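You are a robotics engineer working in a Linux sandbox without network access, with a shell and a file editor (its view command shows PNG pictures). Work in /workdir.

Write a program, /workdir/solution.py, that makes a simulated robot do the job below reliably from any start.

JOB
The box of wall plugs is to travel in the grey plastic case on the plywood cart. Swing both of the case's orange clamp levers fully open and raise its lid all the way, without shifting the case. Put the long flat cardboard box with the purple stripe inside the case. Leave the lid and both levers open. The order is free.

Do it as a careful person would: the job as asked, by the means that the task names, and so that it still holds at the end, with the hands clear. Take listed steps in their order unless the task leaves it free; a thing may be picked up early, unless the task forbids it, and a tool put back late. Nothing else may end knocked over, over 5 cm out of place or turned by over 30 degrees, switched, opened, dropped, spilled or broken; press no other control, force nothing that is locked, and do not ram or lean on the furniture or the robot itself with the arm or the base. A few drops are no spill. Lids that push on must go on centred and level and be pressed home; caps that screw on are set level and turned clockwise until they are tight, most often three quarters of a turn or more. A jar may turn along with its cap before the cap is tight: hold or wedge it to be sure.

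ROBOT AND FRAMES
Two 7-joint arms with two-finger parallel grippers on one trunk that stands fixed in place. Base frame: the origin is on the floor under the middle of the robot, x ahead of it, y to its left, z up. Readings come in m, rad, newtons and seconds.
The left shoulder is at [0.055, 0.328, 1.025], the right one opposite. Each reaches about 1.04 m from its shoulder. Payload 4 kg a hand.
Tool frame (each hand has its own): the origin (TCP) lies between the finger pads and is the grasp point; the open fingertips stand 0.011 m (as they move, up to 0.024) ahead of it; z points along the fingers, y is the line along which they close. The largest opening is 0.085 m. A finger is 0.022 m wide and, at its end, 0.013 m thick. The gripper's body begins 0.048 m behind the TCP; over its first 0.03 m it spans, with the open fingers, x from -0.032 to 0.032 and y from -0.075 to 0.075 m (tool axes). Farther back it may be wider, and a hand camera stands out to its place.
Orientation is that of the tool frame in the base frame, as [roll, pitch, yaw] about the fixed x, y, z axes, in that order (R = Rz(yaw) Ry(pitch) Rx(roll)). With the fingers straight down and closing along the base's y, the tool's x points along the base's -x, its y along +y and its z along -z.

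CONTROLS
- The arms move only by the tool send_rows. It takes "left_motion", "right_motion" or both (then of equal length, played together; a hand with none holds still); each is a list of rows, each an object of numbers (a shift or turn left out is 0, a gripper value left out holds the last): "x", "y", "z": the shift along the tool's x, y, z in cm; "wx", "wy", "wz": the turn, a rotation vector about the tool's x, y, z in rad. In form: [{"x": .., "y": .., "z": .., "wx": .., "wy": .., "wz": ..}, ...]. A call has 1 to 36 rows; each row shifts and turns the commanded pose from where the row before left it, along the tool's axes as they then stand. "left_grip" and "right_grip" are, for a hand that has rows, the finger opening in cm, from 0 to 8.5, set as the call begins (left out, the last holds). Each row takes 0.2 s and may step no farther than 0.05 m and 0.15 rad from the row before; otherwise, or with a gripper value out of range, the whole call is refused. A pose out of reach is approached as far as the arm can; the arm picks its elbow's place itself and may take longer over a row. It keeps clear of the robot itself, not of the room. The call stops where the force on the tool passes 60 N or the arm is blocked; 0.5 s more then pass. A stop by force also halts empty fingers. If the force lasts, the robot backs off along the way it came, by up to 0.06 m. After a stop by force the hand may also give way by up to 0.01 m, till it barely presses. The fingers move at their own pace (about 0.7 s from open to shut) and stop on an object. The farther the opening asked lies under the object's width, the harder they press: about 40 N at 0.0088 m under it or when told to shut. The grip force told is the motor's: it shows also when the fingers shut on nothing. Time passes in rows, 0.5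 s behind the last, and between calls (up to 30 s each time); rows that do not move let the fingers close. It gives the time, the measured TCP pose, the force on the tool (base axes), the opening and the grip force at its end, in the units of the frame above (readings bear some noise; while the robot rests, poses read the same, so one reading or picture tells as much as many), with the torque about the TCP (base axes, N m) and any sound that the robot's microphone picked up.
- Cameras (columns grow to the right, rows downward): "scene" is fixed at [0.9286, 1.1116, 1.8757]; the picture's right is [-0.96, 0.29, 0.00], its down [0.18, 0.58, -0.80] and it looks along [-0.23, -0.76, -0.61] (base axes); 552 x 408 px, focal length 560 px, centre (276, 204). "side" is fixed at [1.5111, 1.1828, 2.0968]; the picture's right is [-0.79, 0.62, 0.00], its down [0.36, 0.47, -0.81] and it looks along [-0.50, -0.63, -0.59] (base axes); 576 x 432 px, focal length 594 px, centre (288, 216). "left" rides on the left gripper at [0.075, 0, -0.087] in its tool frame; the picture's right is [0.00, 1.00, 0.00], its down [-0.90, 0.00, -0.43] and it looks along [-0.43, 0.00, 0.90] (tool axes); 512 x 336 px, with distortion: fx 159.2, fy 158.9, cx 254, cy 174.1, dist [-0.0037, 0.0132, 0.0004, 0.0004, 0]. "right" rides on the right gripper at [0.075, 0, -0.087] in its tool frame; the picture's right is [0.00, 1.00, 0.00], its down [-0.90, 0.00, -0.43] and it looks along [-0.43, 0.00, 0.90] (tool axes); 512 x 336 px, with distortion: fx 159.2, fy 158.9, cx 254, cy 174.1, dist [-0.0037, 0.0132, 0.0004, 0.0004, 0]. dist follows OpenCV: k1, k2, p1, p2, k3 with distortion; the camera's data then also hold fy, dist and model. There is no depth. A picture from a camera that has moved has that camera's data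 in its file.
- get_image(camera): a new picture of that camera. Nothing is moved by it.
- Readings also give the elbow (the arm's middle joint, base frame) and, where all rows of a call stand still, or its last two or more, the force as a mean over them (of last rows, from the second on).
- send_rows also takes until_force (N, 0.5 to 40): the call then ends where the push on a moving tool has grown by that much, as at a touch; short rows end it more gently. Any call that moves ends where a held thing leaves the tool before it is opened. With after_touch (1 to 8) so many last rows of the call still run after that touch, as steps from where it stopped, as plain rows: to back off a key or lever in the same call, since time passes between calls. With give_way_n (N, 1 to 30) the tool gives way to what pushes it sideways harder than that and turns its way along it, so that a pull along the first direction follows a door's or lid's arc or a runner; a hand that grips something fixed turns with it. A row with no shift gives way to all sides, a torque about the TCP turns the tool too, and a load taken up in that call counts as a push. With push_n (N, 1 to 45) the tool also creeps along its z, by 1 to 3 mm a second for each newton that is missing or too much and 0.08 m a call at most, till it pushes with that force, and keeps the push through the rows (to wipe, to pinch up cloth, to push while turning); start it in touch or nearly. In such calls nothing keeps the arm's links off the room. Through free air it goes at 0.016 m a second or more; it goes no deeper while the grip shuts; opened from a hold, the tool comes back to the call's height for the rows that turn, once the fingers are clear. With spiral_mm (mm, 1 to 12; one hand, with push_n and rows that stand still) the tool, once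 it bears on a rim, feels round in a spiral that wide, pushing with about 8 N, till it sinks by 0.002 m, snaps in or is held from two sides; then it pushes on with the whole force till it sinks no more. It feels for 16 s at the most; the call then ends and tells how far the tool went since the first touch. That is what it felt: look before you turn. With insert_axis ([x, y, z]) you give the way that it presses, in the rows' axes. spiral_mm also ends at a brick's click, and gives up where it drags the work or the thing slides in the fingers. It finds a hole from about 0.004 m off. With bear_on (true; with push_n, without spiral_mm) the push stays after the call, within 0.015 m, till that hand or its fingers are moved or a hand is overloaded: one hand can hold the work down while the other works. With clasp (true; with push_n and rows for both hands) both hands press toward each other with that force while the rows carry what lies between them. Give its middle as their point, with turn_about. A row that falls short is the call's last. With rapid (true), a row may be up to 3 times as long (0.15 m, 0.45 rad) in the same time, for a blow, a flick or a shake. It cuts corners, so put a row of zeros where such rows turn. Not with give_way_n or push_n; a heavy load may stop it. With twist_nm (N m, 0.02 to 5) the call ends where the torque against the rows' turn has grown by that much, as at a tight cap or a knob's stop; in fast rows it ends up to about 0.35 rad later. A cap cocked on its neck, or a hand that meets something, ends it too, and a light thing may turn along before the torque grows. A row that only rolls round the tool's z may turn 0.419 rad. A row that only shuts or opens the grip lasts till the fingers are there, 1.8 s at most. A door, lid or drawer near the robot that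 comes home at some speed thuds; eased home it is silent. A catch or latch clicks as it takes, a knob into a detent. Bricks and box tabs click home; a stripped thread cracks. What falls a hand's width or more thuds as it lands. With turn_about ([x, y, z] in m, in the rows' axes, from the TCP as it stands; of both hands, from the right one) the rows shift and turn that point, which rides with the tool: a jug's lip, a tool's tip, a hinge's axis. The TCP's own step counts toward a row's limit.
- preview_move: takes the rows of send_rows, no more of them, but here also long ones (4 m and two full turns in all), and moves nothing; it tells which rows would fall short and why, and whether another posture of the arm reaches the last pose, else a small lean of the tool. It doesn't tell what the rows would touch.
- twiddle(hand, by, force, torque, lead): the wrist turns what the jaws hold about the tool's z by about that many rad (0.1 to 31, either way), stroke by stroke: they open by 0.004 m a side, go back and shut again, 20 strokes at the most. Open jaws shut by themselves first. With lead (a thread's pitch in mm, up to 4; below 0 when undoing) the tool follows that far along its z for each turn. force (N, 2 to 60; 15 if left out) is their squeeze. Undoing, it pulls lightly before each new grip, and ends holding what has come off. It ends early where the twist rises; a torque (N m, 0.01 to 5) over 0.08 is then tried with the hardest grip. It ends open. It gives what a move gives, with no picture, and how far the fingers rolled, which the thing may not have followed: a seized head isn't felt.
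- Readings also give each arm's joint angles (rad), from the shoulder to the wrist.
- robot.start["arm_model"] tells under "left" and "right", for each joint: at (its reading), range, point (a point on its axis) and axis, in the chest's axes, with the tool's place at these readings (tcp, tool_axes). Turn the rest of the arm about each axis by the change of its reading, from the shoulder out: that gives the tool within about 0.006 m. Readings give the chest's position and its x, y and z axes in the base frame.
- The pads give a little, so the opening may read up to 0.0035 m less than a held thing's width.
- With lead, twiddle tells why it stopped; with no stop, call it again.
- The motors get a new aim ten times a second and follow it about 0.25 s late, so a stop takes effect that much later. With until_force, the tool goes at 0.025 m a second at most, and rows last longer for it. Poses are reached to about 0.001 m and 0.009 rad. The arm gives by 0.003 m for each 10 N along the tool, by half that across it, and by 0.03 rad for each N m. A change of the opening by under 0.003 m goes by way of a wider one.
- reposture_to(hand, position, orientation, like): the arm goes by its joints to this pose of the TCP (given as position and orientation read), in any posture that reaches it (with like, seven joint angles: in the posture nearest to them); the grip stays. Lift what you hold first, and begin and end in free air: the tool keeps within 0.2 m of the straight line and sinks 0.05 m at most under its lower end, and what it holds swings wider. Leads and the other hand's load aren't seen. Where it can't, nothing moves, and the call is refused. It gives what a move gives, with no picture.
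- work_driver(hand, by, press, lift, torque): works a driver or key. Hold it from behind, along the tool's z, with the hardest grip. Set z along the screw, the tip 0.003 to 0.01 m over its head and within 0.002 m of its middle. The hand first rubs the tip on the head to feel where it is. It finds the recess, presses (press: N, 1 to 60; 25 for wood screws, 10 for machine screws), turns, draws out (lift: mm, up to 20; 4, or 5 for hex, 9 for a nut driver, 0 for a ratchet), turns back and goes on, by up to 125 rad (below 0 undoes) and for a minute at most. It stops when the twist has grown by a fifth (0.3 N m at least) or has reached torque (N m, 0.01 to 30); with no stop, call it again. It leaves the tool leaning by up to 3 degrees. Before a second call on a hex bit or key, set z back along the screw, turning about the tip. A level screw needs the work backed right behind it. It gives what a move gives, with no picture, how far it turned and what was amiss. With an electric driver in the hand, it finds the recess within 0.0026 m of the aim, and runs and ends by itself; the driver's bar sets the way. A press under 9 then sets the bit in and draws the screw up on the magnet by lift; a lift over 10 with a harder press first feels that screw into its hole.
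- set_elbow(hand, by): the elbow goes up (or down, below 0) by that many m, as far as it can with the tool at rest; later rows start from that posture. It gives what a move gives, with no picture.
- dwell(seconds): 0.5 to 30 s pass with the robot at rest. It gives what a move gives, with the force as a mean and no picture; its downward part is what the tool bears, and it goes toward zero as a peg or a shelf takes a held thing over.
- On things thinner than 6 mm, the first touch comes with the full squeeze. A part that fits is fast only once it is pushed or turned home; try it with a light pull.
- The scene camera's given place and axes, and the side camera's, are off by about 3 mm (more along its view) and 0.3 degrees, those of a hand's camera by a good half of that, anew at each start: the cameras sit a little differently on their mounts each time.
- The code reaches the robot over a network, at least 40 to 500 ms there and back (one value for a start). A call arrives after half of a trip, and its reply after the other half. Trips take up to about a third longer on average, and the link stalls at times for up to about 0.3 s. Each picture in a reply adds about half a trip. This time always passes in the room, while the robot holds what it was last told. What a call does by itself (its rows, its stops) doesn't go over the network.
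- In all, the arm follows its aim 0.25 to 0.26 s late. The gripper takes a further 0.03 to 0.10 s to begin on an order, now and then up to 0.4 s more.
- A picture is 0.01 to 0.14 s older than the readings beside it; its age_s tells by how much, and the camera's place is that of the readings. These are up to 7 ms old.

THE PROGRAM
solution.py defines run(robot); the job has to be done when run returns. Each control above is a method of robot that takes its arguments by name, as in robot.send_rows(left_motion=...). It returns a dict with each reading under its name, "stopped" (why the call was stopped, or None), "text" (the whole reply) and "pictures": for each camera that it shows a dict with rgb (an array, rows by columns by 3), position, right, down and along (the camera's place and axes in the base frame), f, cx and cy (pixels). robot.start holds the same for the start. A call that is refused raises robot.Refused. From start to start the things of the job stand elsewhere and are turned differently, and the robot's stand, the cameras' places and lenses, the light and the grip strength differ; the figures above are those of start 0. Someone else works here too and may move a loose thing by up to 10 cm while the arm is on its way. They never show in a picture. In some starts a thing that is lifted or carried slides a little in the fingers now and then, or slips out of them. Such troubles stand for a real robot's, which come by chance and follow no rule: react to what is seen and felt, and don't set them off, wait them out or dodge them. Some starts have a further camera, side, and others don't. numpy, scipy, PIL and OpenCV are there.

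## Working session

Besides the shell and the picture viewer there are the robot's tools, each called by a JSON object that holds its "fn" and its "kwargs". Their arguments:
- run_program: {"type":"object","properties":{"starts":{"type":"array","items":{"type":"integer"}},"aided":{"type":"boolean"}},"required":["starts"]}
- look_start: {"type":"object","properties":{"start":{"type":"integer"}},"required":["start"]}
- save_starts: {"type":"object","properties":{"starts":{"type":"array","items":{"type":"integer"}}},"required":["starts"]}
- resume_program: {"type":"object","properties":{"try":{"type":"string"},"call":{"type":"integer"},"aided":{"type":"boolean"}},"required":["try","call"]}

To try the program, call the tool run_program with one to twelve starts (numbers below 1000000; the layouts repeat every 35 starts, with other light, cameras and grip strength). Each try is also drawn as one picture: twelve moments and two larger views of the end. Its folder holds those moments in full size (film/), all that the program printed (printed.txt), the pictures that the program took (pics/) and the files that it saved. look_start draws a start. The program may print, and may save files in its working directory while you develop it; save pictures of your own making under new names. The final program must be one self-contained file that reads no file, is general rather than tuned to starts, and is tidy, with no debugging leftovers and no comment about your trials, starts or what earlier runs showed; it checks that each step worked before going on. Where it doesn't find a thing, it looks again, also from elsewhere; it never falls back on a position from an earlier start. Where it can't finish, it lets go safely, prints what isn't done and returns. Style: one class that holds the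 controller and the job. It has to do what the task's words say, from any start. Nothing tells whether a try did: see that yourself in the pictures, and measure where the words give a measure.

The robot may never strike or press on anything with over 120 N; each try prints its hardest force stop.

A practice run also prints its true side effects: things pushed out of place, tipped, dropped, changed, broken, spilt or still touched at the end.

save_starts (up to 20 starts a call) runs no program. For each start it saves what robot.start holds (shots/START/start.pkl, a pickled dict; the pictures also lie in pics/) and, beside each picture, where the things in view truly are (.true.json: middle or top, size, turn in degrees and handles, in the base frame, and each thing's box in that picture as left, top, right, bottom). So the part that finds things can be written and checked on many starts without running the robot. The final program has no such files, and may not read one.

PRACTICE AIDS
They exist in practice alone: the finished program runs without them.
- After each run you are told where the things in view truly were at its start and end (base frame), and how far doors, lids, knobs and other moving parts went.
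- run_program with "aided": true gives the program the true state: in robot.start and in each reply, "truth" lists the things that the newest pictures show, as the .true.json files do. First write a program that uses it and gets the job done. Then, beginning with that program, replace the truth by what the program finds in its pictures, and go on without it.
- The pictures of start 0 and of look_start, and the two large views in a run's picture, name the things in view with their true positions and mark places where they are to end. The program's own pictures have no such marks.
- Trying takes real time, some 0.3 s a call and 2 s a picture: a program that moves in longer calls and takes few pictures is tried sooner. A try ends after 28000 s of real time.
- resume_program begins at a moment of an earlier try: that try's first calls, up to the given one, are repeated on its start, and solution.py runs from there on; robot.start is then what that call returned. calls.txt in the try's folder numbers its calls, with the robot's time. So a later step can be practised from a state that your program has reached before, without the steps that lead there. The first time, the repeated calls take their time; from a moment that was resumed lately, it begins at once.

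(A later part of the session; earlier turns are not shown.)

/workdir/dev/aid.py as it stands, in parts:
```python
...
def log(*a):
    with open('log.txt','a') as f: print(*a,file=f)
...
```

{"fn": "run_program", "kwargs": {"starts": [49,50,51,52,53,54,55,56,59,61,62,64], "aided": true}}

```text
start 49: the program ran to its end; ended at 214 s after 68 calls; force stops 0; side effects: none; picture: runs/023_start49/film.png
truly, at the start (base frame, m): wiring case first catch middle [0.511, -0.136, 0.959], turned to 0.0 degrees (shut 0.0, open 80.0); wiring case second catch middle [0.651, -0.3, 0.959], turned to 0.0 degrees (shut 0.0, open 80.0); wiring case lid middle [0.685, -0.129, 0.978], turned to -0.0 degrees (shut 0.0, open 105.0); wall plug box middle [0.896, 0.372, 1.026], turned 175.0 degrees; cover cap bag middle [0.559, 0.345, 0.974]; hinge pack middle [0.546, 0.338, 0.921], turned -139.0 degrees; fittings carton middle [0.59, 0.286, 0.929], turned -139.0 degrees; lid middle [0.694, 0.281, 1.08], turned -135.0 degrees; shelf pin bag middle [0.578, 0.189, 0.901]; wiring case middle [0.686, -0.129, 0.922], turned -50.0 degrees; hand wipe tub middle [0.694, 0.281, 0.982], turned -135.0 degrees; spirit level middle [0.612, 0.619, 0.914], turned -132.0 degrees
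truly, at the end (base frame, m): wiring case first catch middle [0.493, -0.152, 0.939], turned to 80.0 degrees (shut 0.0, open 80.0); wiring case second catch middle [0.633, -0.316, 0.939], turned to 80.0 degrees (shut 0.0, open 80.0); wiring case lid middle [0.814, -0.02, 1.106], turned to 105.0 degrees (shut 0.0, open 105.0); wall plug box middle [0.653, -0.06, 0.906], turned -166.0 degrees; wiring case top [0.686, -0.129, 0.885], turned -50.0 degrees; lid middle [0.694, 0.281, 1.08], turned -135.0 degrees; cover cap bag middle [0.559, 0.345, 0.974]; hand wipe tub middle [0.694, 0.281, 0.982], turned -135.0 degrees; hinge pack middle [0.546, 0.338, 0.921], turned -139.0 degrees; fittings carton middle [0.59, 0.286, 0.929], turned -139.0 degrees
truly, parts that move: wiring case first catch turns from 0 (shut) to 80 (open) degrees: 0 at the start, 0 to 80 on the way, 80 at the end; wiring case second catch turns from 0 (shut) to 80 (open) degrees: 0 at the start, 0 to 80 on the way, 80 at the end; wiring case lid turns from 0 (shut) to 105 (open) degrees: -0 at the start, -0 to 105 on the way, 105 at the end; sander switch slides from 0 (shut) to 14 (open) mm: 0 at the start, 0 to 0 on the way, 0 at the end; sander battery release key turns from 0 (shut) to 12 (open) degrees: -0 at the start, -0 to -0 on the way, -0 at the end
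The box is in the case; the lid and both levers are open.

start 50: the program ran to its end; ended at 236 s after 67 calls; force stops 0; side effects: none; picture: runs/023_start50/film.png
truly, at the start (base frame, m): wiring case first catch middle [0.552, -0.086, 0.959], turned to 0.0 degrees (shut 0.0, open 80.0); wiring case second catch middle [0.705, -0.238, 0.959], turned to 0.0 degrees (shut 0.0, open 80.0); wiring case lid middle [0.726, -0.065, 0.978], turned to -0.0 degrees (shut 0.0, open 105.0); wall plug box middle [0.896, 0.443, 1.026], turned 175.0 degrees; cover cap bag middle [0.559, 0.415, 0.974]; hinge pack middle [0.546, 0.408, 0.921], turned -139.0 degrees; fittings carton middle [0.59, 0.357, 0.929], turned -139.0 degrees; shelf pin bag middle [0.578, 0.259, 0.901]; lid middle [0.694, 0.352, 1.08], turned -135.0 degrees; hand wipe tub middle [0.694, 0.352, 0.982], turned -135.0 degrees
truly, at the end (base frame, m): wiring case first catch middle [0.536, -0.102, 0.939], turned to 80.0 degrees (shut 0.0, open 80.0); wiring case second catch middle [0.688, -0.255, 0.939], turned to 80.0 degrees (shut 0.0, open 80.0); wiring case lid middle [0.845, 0.055, 1.106], turned to 105.0 degrees (shut 0.0, open 105.0); wall plug box middle [0.69, 0.004, 0.906], turned -159.0 degrees; wiring case top [0.726, -0.064, 0.885], turned -45.0 degrees; lid middle [0.694, 0.352, 1.08], turned -135.0 degrees; cover cap bag middle [0.559, 0.415, 0.974]; hand wipe tub middle [0.694, 0.352, 0.982], turned -135.0 degrees; hinge pack middle [0.546, 0.408, 0.921], turned -139.0 degrees; fittings carton middle [0.59, 0.357, 0.929], turned -139.0 degrees; shelf pin bag middle [0.578, 0.259, 0.901]
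truly, parts that move: wiring case first catch turns from 0 (shut) to 80 (open) degrees: 0 at the start, 0 to 80 on the way, 80 at the end; wiring case second catch turns from 0 (shut) to 80 (open) degrees: 0 at the start, 0 to 80 on the way, 80 at the end; wiring case lid turns from 0 (shut) to 105 (open) degrees: -0 at the start, -0 to 105 on the way, 105 at the end; sander switch slides from 0 (shut) to 14 (open) mm: 0 at the start, 0 to 0 on the way, 0 at the end; sander battery release key turns from 0 (shut) to 12 (open) degrees: -0 at the start, -0 to -0 on the way, -0 at the end
The box is in the case; the lid and both levers are open.

start 51: the program ran to its end; ended at 187 s after 69 calls; force stops 0; side effects: none; picture: runs/023_start51/film.png
truly, at the start (base frame, m): wiring case first catch middle [0.913, -0.148, 0.959], turned to 0.0 degrees (shut 0.0, open 80.0); wiring case second catch middle [0.751, -0.005, 0.959], turned to 0.0 degrees (shut 0.0, open 80.0); wiring case lid middle [0.742, -0.179, 0.978], turned to -0.0 degrees (shut 0.0, open 105.0); wall plug box middle [0.931, 0.337, 1.026], turned 175.0 degrees; cover cap bag middle [0.595, 0.309, 0.974]; hinge pack middle [0.581, 0.302, 0.921], turned -139.0 degrees; fittings carton middle [0.626, 0.251, 0.929], turned -139.0 degrees; lid middle [0.73, 0.246, 1.08], turned -135.0 degrees; shelf pin bag middle [0.613, 0.153, 0.901]; hand wipe tub middle [0.73, 0.246, 0.982], turned -135.0 degrees; spirit level middle [0.647, 0.583, 0.914], turned -132.0 degrees
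truly, at the end (base frame, m): wiring case first catch middle [0.929, -0.13, 0.939], turned to 80.0 degrees (shut 0.0, open 80.0); wiring case second catch middle [0.767, 0.013, 0.939], turned to 80.0 degrees (shut 0.0, open 80.0); wiring case lid middle [0.629, -0.306, 1.106], turned to 105.0 degrees (shut 0.0, open 105.0); wall plug box middle [0.734, -0.249, 0.912], turned 139.0 degrees; wiring case top [0.741, -0.18, 0.885], turned 139.0 degrees; lid middle [0.73, 0.246, 1.08], turned -135.0 degrees; cover cap bag middle [0.595, 0.309, 0.974]; hinge pack middle [0.581, 0.302, 0.921], turned -139.0 degrees; hand wipe tub middle [0.73, 0.246, 0.982], turned -135.0 degrees; fittings carton middle [0.626, 0.251, 0.929], turned -139.0 degrees
truly, parts that move: wiring case first catch turns from 0 (shut) to 80 (open) degrees: 0 at the start, 0 to 80 on the way, 80 at the end; wiring case second catch turns from 0 (shut) to 80 (open) degrees: 0 at the start, 0 to 80 on the way, 80 at the end; wiring case lid turns from 0 (shut) to 105 (open) degrees: -0 at the start, -0 to 105 on the way, 105 at the end; sander switch slides from 0 (shut) to 14 (open) mm: 0 at the start, 0 to 0 on the way, 0 at the end; sander battery release key turns from 0 (shut) to 12 (open) degrees: -0 at the start, -0 to -0 on the way, -0 at the end; drill driver chuck turns from 0 (shut) to 360 (open) degrees: -0 at the start, -0 to -0 on the way, -0 at the end
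The box is in the case; the lid and both levers are open.

start 52: the program ran to its end; ended at 272 s after 79 calls; force stops 0; side effects: none; picture: runs/023_start52/film.png
truly, at the start (base frame, m): wiring case first catch middle [0.774, -0.293, 0.959], turned to 0.0 degrees (shut 0.0, open 80.0); wiring case second catch middle [0.932, -0.145, 0.959], turned to 0.0 degrees (shut 0.0, open 80.0); wiring case lid middle [0.759, -0.119, 0.978], turned to -0.0 degrees (shut 0.0, open 105.0); wall plug box middle [0.896, 0.372, 1.026], turned 175.0 degrees; cover cap bag middle [0.559, 0.345, 0.974]; hinge pack middle [0.546, 0.338, 0.921], turned -139.0 degrees; fittings carton middle [0.59, 0.286, 0.929], turned -139.0 degrees; lid middle [0.694, 0.281, 1.08], turned -135.0 degrees; shelf pin bag middle [0.578, 0.189, 0.901]; hand wipe tub middle [0.694, 0.281, 0.982], turned -135.0 degrees; wiring case middle [0.759, -0.118, 0.922], turned 43.0 degrees; spirit level middle [0.612, 0.619, 0.914], turned -132.0 degrees
truly, at the end (base frame, m): wiring case first catch middle [0.79, -0.31, 0.939], turned to 80.0 degrees (shut 0.0, open 80.0); wiring case second catch middle [0.948, -0.163, 0.939], turned to 80.0 degrees (shut 0.0, open 80.0); wiring case lid middle [0.644, 0.005, 1.106], turned to 105.0 degrees (shut 0.0, open 105.0); wall plug box middle [0.712, -0.075, 0.906], turned 61.0 degrees; wiring case top [0.759, -0.118, 0.885], turned 43.0 degrees; lid middle [0.694, 0.281, 1.08], turned -135.0 degrees; cover cap bag middle [0.559, 0.345, 0.974]; hand wipe tub middle [0.694, 0.281, 0.982], turned -135.0 degrees; hinge pack middle [0.546, 0.338, 0.921], turned -139.0 degrees; fittings carton middle [0.59, 0.286, 0.929],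 turned -139.0 degrees
truly, parts that move: wiring case first catch turns from 0 (shut) to 80 (open) degrees: 0 at the start, 0 to 80 on the way, 80 at the end; wiring case second catch turns from 0 (shut) to 80 (open) degrees: 0 at the start, 0 to 80 on the way, 80 at the end; wiring case lid turns from 0 (shut) to 105 (open) degrees: -0 at the start, -0 to 105 on the way, 105 at the end; sander switch slides from 0 (shut) to 14 (open) mm: 0 at the start, 0 to 0 on the way, 0 at the end; sander battery release key turns from 0 (shut) to 12 (open) degrees: -0 at the start, -0 to -0 on the way, -0 at the end; drill driver chuck turns from 0 (shut) to 360 (open) degrees: -0 at the start, -0 to -0 on the way, -0 at the end
The box is in the case; the lid and both levers are open.

start 53: the program ran to its end; ended at 232 s after 67 calls; force stops 0; side effects: none; picture: runs/023_start53/film.png
truly, at the start (base frame, m): wiring case first catch middle [0.603, -0.236, 0.959], turned to 0.0 degrees (shut 0.0, open 80.0); wiring case second catch middle [0.762, -0.382, 0.959], turned to 0.0 degrees (shut 0.0, open 80.0); wiring case lid middle [0.775, -0.208, 0.978], turned to -0.0 degrees (shut 0.0, open 105.0); wall plug box middle [0.896, 0.372, 1.026], turned 175.0 degrees; cover cap bag middle [0.559, 0.345, 0.974]; hinge pack middle [0.546, 0.338, 0.921], turned -139.0 degrees; fittings carton middle [0.59, 0.286, 0.929], turned -139.0 degrees; lid middle [0.694, 0.281, 1.08], turned -135.0 degrees; shelf pin bag middle [0.578, 0.189, 0.901]; hand wipe tub middle [0.694, 0.281, 0.982], turned -135.0 degrees; spirit level middle [0.612, 0.619, 0.914], turned -132.0 degrees
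truly, at the end (base frame, m): wiring case first catch middle [0.587, -0.253, 0.939], turned to 80.0 degrees (shut 0.0, open 80.0); wiring case second catch middle [0.746, -0.399, 0.939], turned to 80.0 degrees (shut 0.0, open 80.0); wiring case lid middle [0.89, -0.083, 1.106], turned to 105.0 degrees (shut 0.0, open 105.0); wall plug box middle [0.753, -0.144, 0.906], turned 179.0 degrees; wiring case top [0.776, -0.207, 0.885], turned -43.0 degrees; lid middle [0.694, 0.281, 1.08], turned -135.0 degrees; cover cap bag middle [0.559, 0.345, 0.974]; hand wipe tub middle [0.694, 0.281, 0.982], turned -135.0 degrees; hinge pack middle [0.546, 0.338, 0.921], turned -139.0 degrees; fittings carton middle [0.59, 0.286, 0.929], turned -139.0 degrees
truly, parts that move: wiring case first catch turns from 0 (shut) to 80 (open) degrees: 0 at the start, 0 to 80 on the way, 80 at the end; wiring case second catch turns from 0 (shut) to 80 (open) degrees: 0 at the start, 0 to 80 on the way, 80 at the end; wiring case lid turns from 0 (shut) to 105 (open) degrees: -0 at the start, -0 to 105 on the way, 105 at the end; sander switch slides from 0 (shut) to 14 (open) mm: 0 at the start, 0 to 0 on the way, 0 at the end; drill driver chuck turns from 0 (shut) to 360 (open) degrees: -0 at the start, -0 to -0 on the way, -0 at the end
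The box is in the case; the lid and both levers are open.

start 54: the program ran to its end; ended at 233 s after 69 calls; force stops 0; side effects: none; picture: runs/023_start54/film.png
truly, at the start (base frame, m): wiring case first catch middle [0.548, -0.171, 0.959], turned to 0.0 degrees (shut 0.0, open 80.0); wiring case second catch middle [0.701, -0.323, 0.959], turned to 0.0 degrees (shut 0.0, open 80.0); wiring case lid middle [0.721, -0.15, 0.978], turned to -0.0 degrees (shut 0.0, open 105.0); wall plug box middle [0.896, 0.372, 1.026], turned 175.0 degrees; cover cap bag middle [0.559, 0.345, 0.974]; hinge pack middle [0.546, 0.338, 0.921], turned -139.0 degrees; fittings carton middle [0.59, 0.286, 0.929], turned -139.0 degrees; lid middle [0.694, 0.281, 1.08], turned -135.0 degrees; shelf pin bag middle [0.578, 0.189, 0.901]; hand wipe tub middle [0.694, 0.281, 0.982], turned -135.0 degrees; spirit level middle [0.612, 0.619, 0.914], turned -132.0 degrees
truly, at the end (base frame, m): wiring case first catch middle [0.531, -0.187, 0.939], turned to 80.0 degrees (shut 0.0, open 80.0); wiring case second catch middle [0.684, -0.34, 0.939], turned to 80.0 degrees (shut 0.0, open 80.0); wiring case lid middle [0.841, -0.03, 1.106], turned to 105.0 degrees (shut 0.0, open 105.0); wall plug box middle [0.684, -0.082, 0.906], turned -160.0 degrees; wiring case top [0.722, -0.149, 0.885], turned -45.0 degrees; lid middle [0.694, 0.281, 1.08], turned -135.0 degrees; cover cap bag middle [0.559, 0.345, 0.974]; hand wipe tub middle [0.694, 0.281, 0.982], turned -135.0 degrees; hinge pack middle [0.546, 0.338, 0.921], turned -139.0 degrees; fittings carton middle [0.59, 0.286, 0.929], turned -139.0 degrees
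truly, parts that move: wiring case first catch turns from 0 (shut) to 80 (open) degrees: 0 at the start, 0 to 80 on the way, 80 at the end; wiring case second catch turns from 0 (shut) to 80 (open) degrees: 0 at the start, 0 to 80 on the way, 80 at the end; wiring case lid turns from 0 (shut) to 105 (open) degrees: -0 at the start, -0 to 105 on the way, 105 at the end; sander switch slides from 0 (shut) to 14 (open) mm: 0 at the start, 0 to 0 on the way, 0 at the end
The box is in the case; the lid and both levers are open.

start 55: the program ran to its end; ended at 202 s after 68 calls; force stops 0; side effects: none; picture: runs/023_start55/film.png
truly, at the start (base frame, m): wiring case first catch middle [0.747, -0.009, 0.959], turned to 0.0 degrees (shut 0.0, open 80.0); wiring case second catch middle [0.604, -0.171, 0.959], turned to 0.0 degrees (shut 0.0, open 80.0); wiring case lid middle [0.779, -0.18, 0.978], turned to -0.0 degrees (shut 0.0, open 105.0); wall plug box middle [0.931, 0.337, 1.026], turned 175.0 degrees; cover cap bag middle [0.595, 0.309, 0.974]; hinge pack middle [0.581, 0.302, 0.921], turned -139.0 degrees; fittings carton middle [0.626, 0.251, 0.929], turned -139.0 degrees; lid middle [0.73, 0.246, 1.08], turned -135.0 degrees; shelf pin bag middle [0.613, 0.153, 0.901]; hand wipe tub middle [0.73, 0.246, 0.982], turned -135.0 degrees; spirit level middle [0.647, 0.583, 0.914], turned -132.0 degrees
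truly, at the end (base frame, m): wiring case first catch middle [0.729, 0.007, 0.939], turned to 80.0 degrees (shut 0.0, open 80.0); wiring case second catch middle [0.587, -0.156, 0.939], turned to 80.0 degrees (shut 0.0, open 80.0); wiring case lid middle [0.906, -0.292, 1.106], turned to 105.0 degrees (shut 0.0, open 105.0); wall plug box middle [0.847, -0.126, 0.906], turned 148.0 degrees; wiring case top [0.779, -0.181, 0.885], turned -131.0 degrees; lid middle [0.73, 0.246, 1.08], turned -135.0 degrees; cover cap bag middle [0.595, 0.309, 0.974]; hinge pack middle [0.581, 0.302, 0.921], turned -139.0 degrees; hand wipe tub middle [0.73, 0.246, 0.982], turned -135.0 degrees; fittings carton middle [0.626, 0.251, 0.929], turned -139.0 degrees
truly, parts that move: wiring case first catch turns from 0 (shut) to 80 (open) degrees: 0 at the start, 0 to 80 on the way, 80 at the end; wiring case second catch turns from 0 (shut) to 80 (open) degrees: 0 at the start, 0 to 80 on the way, 80 at the end; wiring case lid turns from 0 (shut) to 105 (open) degrees: -0 at the start, -0 to 105 on the way, 105 at the end; drill driver chuck turns from 0 (shut) to 360 (open) degrees: -0 at the start, -0 to -0 on the way, -0 at the end; cart front first drawer slides from 0 (shut) to 400 (open) mm: 0 at the start, 0 to 0 on the way, 0 at the end; sander switch slides from 0 (shut) to 14 (open) mm: 0 at the start, 0 to 0 on the way, 0 at the end; sander battery release key turns from 0 (shut) to 12 (open) degrees: -0 at the start, -0 to -0 on the way, -0 at the end
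The box is in the case; the lid and both levers are open.

start 56: the program ran to its end; ended at 213 s after 68 calls; force stops 0; side effects: none; picture: runs/023_start56/film.png
truly, at the start (base frame, m): wiring case first catch middle [0.614, -0.162, 0.959], turned to 0.0 degrees (shut 0.0, open 80.0); wiring case second catch middle [0.765, -0.316, 0.959], turned to 0.0 degrees (shut 0.0, open 80.0); wiring case lid middle [0.788, -0.143, 0.978], turned to -0.0 degrees (shut 0.0, open 105.0); wall plug box middle [0.931, 0.337, 1.026], turned 175.0 degrees; cover cap bag middle [0.595, 0.309, 0.974]; hinge pack middle [0.581, 0.302, 0.921], turned -139.0 degrees; fittings carton middle [0.626, 0.251, 0.929], turned -139.0 degrees; lid middle [0.73, 0.246, 1.08], turned -135.0 degrees; shelf pin bag middle [0.613, 0.153, 0.901]; hand wipe tub middle [0.73, 0.246, 0.982], turned -135.0 degrees; spirit level middle [0.647, 0.583, 0.914], turned -132.0 degrees
truly, at the end (base frame, m): wiring case first catch middle [0.597, -0.178, 0.939], turned to 80.0 degrees (shut 0.0, open 80.0); wiring case second catch middle [0.749, -0.332, 0.939], turned to 80.0 degrees (shut 0.0, open 80.0); wiring case lid middle [0.909, -0.024, 1.106], turned to 105.0 degrees (shut 0.0, open 105.0); wall plug box middle [0.759, -0.076, 0.906], turned -164.0 degrees; wiring case top [0.788, -0.142, 0.885], turned -46.0 degrees; lid middle [0.73, 0.246, 1.08], turned -135.0 degrees; cover cap bag middle [0.595, 0.309, 0.974]; hinge pack middle [0.581, 0.302, 0.921], turned -139.0 degrees; hand wipe tub middle [0.73, 0.246, 0.982], turned -135.0 degrees; fittings carton middle [0.626, 0.251, 0.929], turned -139.0 degrees
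truly, parts that move: wiring case first catch turns from 0 (shut) to 80 (open) degrees: 0 at the start, 0 to 80 on the way, 80 at the end; wiring case second catch turns from 0 (shut) to 80 (open) degrees: 0 at the start, 0 to 80 on the way, 80 at the end; wiring case lid turns from 0 (shut) to 105 (open) degrees: -0 at the start, -0 to 105 on the way, 105 at the end; sander switch slides from 0 (shut) to 14 (open) mm: 0 at the start, 0 to 0 on the way, 0 at the end; sander battery release key turns from 0 (shut) to 12 (open) degrees: -0 at the start, -0 to -0 on the way, -0 at the end; drill driver chuck turns from 0 (shut) to 360 (open) degrees: -0 at the start, -0 to -0 on the way, -0 at the end
The box is in the case; the lid and both levers are open.

start 59: the program ran to its end; ended at 208 s after 71 calls; force stops 0; side effects: none; picture: runs/023_start59/film.png
truly, at the start (base frame, m): wiring case first catch middle [0.766, 0.132, 0.959], turned to 0.0 degrees (shut 0.0, open 80.0); wiring case second catch middle [0.611, -0.019, 0.959], turned to 0.0 degrees (shut 0.0, open 80.0); wiring case lid middle [0.784, -0.042, 0.978], turned to -0.0 degrees (shut 0.0, open 105.0); wall plug box middle [0.86, 0.407, 1.026], turned 175.0 degrees; cover cap bag middle [0.524, 0.38, 0.974]; hinge pack middle [0.511, 0.373, 0.921], turned -139.0 degrees; fittings carton middle [0.555, 0.322, 0.929], turned -139.0 degrees; lid middle [0.659, 0.317, 1.08], turned -135.0 degrees; shelf pin bag middle [0.543, 0.224, 0.901]; hand wipe tub middle [0.659, 0.317, 0.982], turned -135.0 degrees; spirit level middle [0.576, 0.654, 0.914], turned -132.0 degrees; wall plug middle [0.672, 0.544, 0.885], turned -85.0 degrees
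truly, at the end (base frame, m): wiring case first catch middle [0.75, 0.149, 0.939], turned to 79.9 degrees (shut 0.0, open 80.0); wiring case second catch middle [0.595, -0.002, 0.939], turned to 80.0 degrees (shut 0.0, open 80.0); wiring case lid middle [0.902, -0.163, 1.106], turned to 105.0 degrees (shut 0.0, open 105.0); wall plug box middle [0.862, 0.01, 0.906], turned 150.0 degrees; wiring case top [0.785, -0.042, 0.885], turned -136.0 degrees; lid middle [0.659, 0.317, 1.08], turned -135.0 degrees; cover cap bag middle [0.524, 0.38, 0.974]; hand wipe tub middle [0.659, 0.317, 0.982], turned -135.0 degrees; hinge pack middle [0.511, 0.373, 0.921], turned -139.0 degrees; fittings carton middle [0.555, 0.322, 0.929], turned -139.0 degrees; shelf pin bag middle [0.543, 0.224, 0.901]
truly, parts that move: wiring case first catch turns from 0 (shut) to 80 (open) degrees: 0 at the start, 0 to 79.9 on the way, 79.9 at the end; wiring case second catch turns from 0 (shut) to 80 (open) degrees: 0 at the start, 0 to 80 on the way, 80 at the end; wiring case lid turns from 0 (shut) to 105 (open) degrees: -0 at the start, -0 to 105 on the way, 105 at the end; sander switch slides from 0 (shut) to 14 (open) mm: 0 at the start, 0 to 0 on the way, 0 at the end; cart front first drawer slides from 0 (shut) to 400 (open) mm: 0 at the start, 0 to 0 on the way, 0 at the end; drill driver chuck turns from 0 (shut) to 360 (open) degrees: -0 at the start, -0 to -0 on the way, -0 at the end; sander battery release key turns from 0 (shut) to 12 (open) degrees: -0 at the start, -0 to -0 on the way, -0 at the end
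The box is in the case; the lid and both levers are open.

start 61: the program ran to its end; ended at 294 s after 110 calls; force stops 0; side effects: none; picture: runs/023_start61/film.png
truly, at the start (base frame, m): wiring case first catch middle [0.791, -0.276, 0.959], turned to 0.0 degrees (shut 0.0, open 80.0); wiring case second catch middle [0.956, -0.137, 0.959], turned to 0.0 degrees (shut 0.0, open 80.0); wiring case lid middle [0.785, -0.102, 0.978], turned to -0.0 degrees (shut 0.0, open 105.0); wall plug box middle [0.896, 0.372, 1.026], turned 175.0 degrees; cover cap bag middle [0.559, 0.345, 0.974]; hinge pack middle [0.546, 0.338, 0.921], turned -139.0 degrees; fittings carton middle [0.59, 0.286, 0.929], turned -139.0 degrees; lid middle [0.694, 0.281, 1.08], turned -135.0 degrees; shelf pin bag middle [0.578, 0.189, 0.901]; hand wipe tub middle [0.694, 0.281, 0.982], turned -135.0 degrees; spirit level middle [0.612, 0.619, 0.914], turned -132.0 degrees; wall plug middle [0.707, 0.509, 0.885], turned -85.0 degrees
truly, at the end (base frame, m): wiring case first catch middle [0.805, -0.294, 0.939], turned to 80.0 degrees (shut 0.0, open 80.0); wiring case second catch middle [0.971, -0.155, 0.939], turned to 79.9 degrees (shut 0.0, open 80.0); wiring case lid middle [0.676, 0.028, 1.106], turned to 105.0 degrees (shut 0.0, open 105.0); wall plug box middle [0.742, -0.052, 0.906], turned 58.0 degrees; wiring case top [0.784, -0.101, 0.885], turned 40.0 degrees; lid middle [0.694, 0.281, 1.08], turned -135.0 degrees; cover cap bag middle [0.559, 0.345, 0.974]; hand wipe tub middle [0.694, 0.281, 0.982], turned -135.0 degrees; hinge pack middle [0.546, 0.338, 0.921], turned -139.0 degrees; fittings carton middle [0.59, 0.286, 0.929],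 turned -139.0 degrees
truly, parts that move: wiring case first catch turns from 0 (shut) to 80 (open) degrees: 0 at the start, 0 to 80 on the way, 80 at the end; wiring case second catch turns from 0 (shut) to 80 (open) degrees: 0 at the start, 0 to 79.9 on the way, 79.9 at the end; wiring case lid turns from 0 (shut) to 105 (open) degrees: -0 at the start, -0 to 105 on the way, 105 at the end; sander switch slides from 0 (shut) to 14 (open) mm: 0 at the start, 0 to 0 on the way, 0 at the end; drill driver chuck turns from 0 (shut) to 360 (open) degrees: -0 at the start, -0 to -0 on the way, -0 at the end
The box is in the case; the lid and both levers are open.

start 62: the program ran to its end; ended at 210 s after 69 calls; force stops 0; side effects: none; picture: runs/023_start62/film.png
truly, at the start (base frame, m): wiring case first catch middle [0.951, -0.208, 0.959], turned to 0.0 degrees (shut 0.0, open 80.0); wiring case second catch middle [0.808, -0.046, 0.959], turned to 0.0 degrees (shut 0.0, open 80.0); wiring case lid middle [0.777, -0.217, 0.978], turned to -0.0 degrees (shut 0.0, open 105.0); wall plug box middle [0.896, 0.372, 1.026], turned 175.0 degrees; cover cap bag middle [0.559, 0.345, 0.974]; hinge pack middle [0.546, 0.338, 0.921], turned -139.0 degrees; fittings carton middle [0.59, 0.286, 0.929], turned -139.0 degrees; lid middle [0.694, 0.281, 1.08], turned -135.0 degrees; shelf pin bag middle [0.578, 0.189, 0.901]; hand wipe tub middle [0.694, 0.281, 0.982], turned -135.0 degrees; wiring case middle [0.776, -0.218, 0.922], turned 131.0 degrees; spirit level middle [0.612, 0.619, 0.914], turned -132.0 degrees; wall plug middle [0.707, 0.509, 0.885], turned -85.0 degrees
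truly, at the end (base frame, m): wiring case first catch middle [0.968, -0.193, 0.939], turned to 80.0 degrees (shut 0.0, open 80.0); wiring case second catch middle [0.826, -0.031, 0.939], turned to 80.0 degrees (shut 0.0, open 80.0); wiring case lid middle [0.649, -0.329, 1.106], turned to 105.0 degrees (shut 0.0, open 105.0); wall plug box middle [0.767, -0.292, 0.906], turned 132.0 degrees; wiring case top [0.776, -0.218, 0.885], turned 131.0 degrees; lid middle [0.694, 0.281, 1.08], turned -135.0 degrees; cover cap bag middle [0.559, 0.345, 0.974]; hand wipe tub middle [0.694, 0.281, 0.982], turned -135.0 degrees; hinge pack middle [0.546, 0.338, 0.921], turned -139.0 degrees; fittings carton middle [0.59, 0.286, 0.929], turned -139.0 degrees
truly, parts that move: wiring case first catch turns from 0 (shut) to 80 (open) degrees: 0 at the start, 0 to 80 on the way, 80 at the end; wiring case second catch turns from 0 (shut) to 80 (open) degrees: 0 at the start, 0 to 80 on the way, 80 at the end; wiring case lid turns from 0 (shut) to 105 (open) degrees: -0 at the start, -0 to 105 on the way, 105 at the end; sander switch slides from 0 (shut) to 14 (open) mm: 0 at the start, 0 to 0 on the way, 0 at the end; sander battery release key turns from 0 (shut) to 12 (open) degrees: -0 at the start, -0 to -0 on the way, -0 at the end; drill driver chuck turns from 0 (shut) to 360 (open) degrees: -0 at the start, -0 to -0 on the way, -0 at the end
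The box is in the case; the lid and both levers are open.

start 64: the program ran to its end; ended at 230 s after 75 calls; force stops 0; side effects: none; picture: runs/023_start64/film.png
truly, at the start (base frame, m): wiring case first catch middle [0.559, -0.204, 0.959], turned to 0.0 degrees (shut 0.0, open 80.0); wiring case second catch middle [0.711, -0.357, 0.959], turned to 0.0 degrees (shut 0.0, open 80.0); wiring case lid middle [0.733, -0.184, 0.978], turned to -0.0 degrees (shut 0.0, open 105.0); wall plug box middle [0.896, 0.372, 1.026], turned 175.0 degrees; cover cap bag middle [0.559, 0.345, 0.974]; hinge pack middle [0.546, 0.338, 0.921], turned -139.0 degrees; fittings carton middle [0.59, 0.286, 0.929], turned -139.0 degrees; lid middle [0.694, 0.281, 1.08], turned -135.0 degrees; shelf pin bag middle [0.578, 0.189, 0.901]; hand wipe tub middle [0.694, 0.281, 0.982], turned -135.0 degrees; spirit level middle [0.612, 0.619, 0.914], turned -132.0 degrees; wall plug middle [0.707, 0.509, 0.885], turned -85.0 degrees
truly, at the end (base frame, m): wiring case first catch middle [0.543, -0.219, 0.939], turned to 80.0 degrees (shut 0.0, open 80.0); wiring case second catch middle [0.694, -0.373, 0.939], turned to 80.0 degrees (shut 0.0, open 80.0); wiring case lid middle [0.853, -0.064, 1.106], turned to 105.0 degrees (shut 0.0, open 105.0); wall plug box middle [0.693, -0.117, 0.906], turned -165.0 degrees; wiring case top [0.733, -0.183, 0.885], turned -45.0 degrees; lid middle [0.694, 0.281, 1.08], turned -135.0 degrees; cover cap bag middle [0.559, 0.345, 0.974]; hand wipe tub middle [0.694, 0.281, 0.982], turned -135.0 degrees; hinge pack middle [0.546, 0.338, 0.921], turned -139.0 degrees; fittings carton middle [0.59, 0.286, 0.929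], turned -139.0 degrees
truly, parts that move: wiring case first catch turns from 0 (shut) to 80 (open) degrees: 0 at the start, 0 to 80 on the way, 80 at the end; wiring case second catch turns from 0 (shut) to 80 (open) degrees: 0 at the start, 0 to 80 on the way, 80 at the end; wiring case lid turns from 0 (shut) to 105 (open) degrees: -0 at the start, -0 to 105 on the way, 105 at the end; sander switch slides from 0 (shut) to 14 (open) mm: 0 at the start, 0 to 0 on the way, 0 at the end; sander battery release key turns from 0 (shut) to 12 (open) degrees: -0 at the start, -0 to -0 on the way, -0 at the end
The box is in the case; the lid and both levers are open.
```

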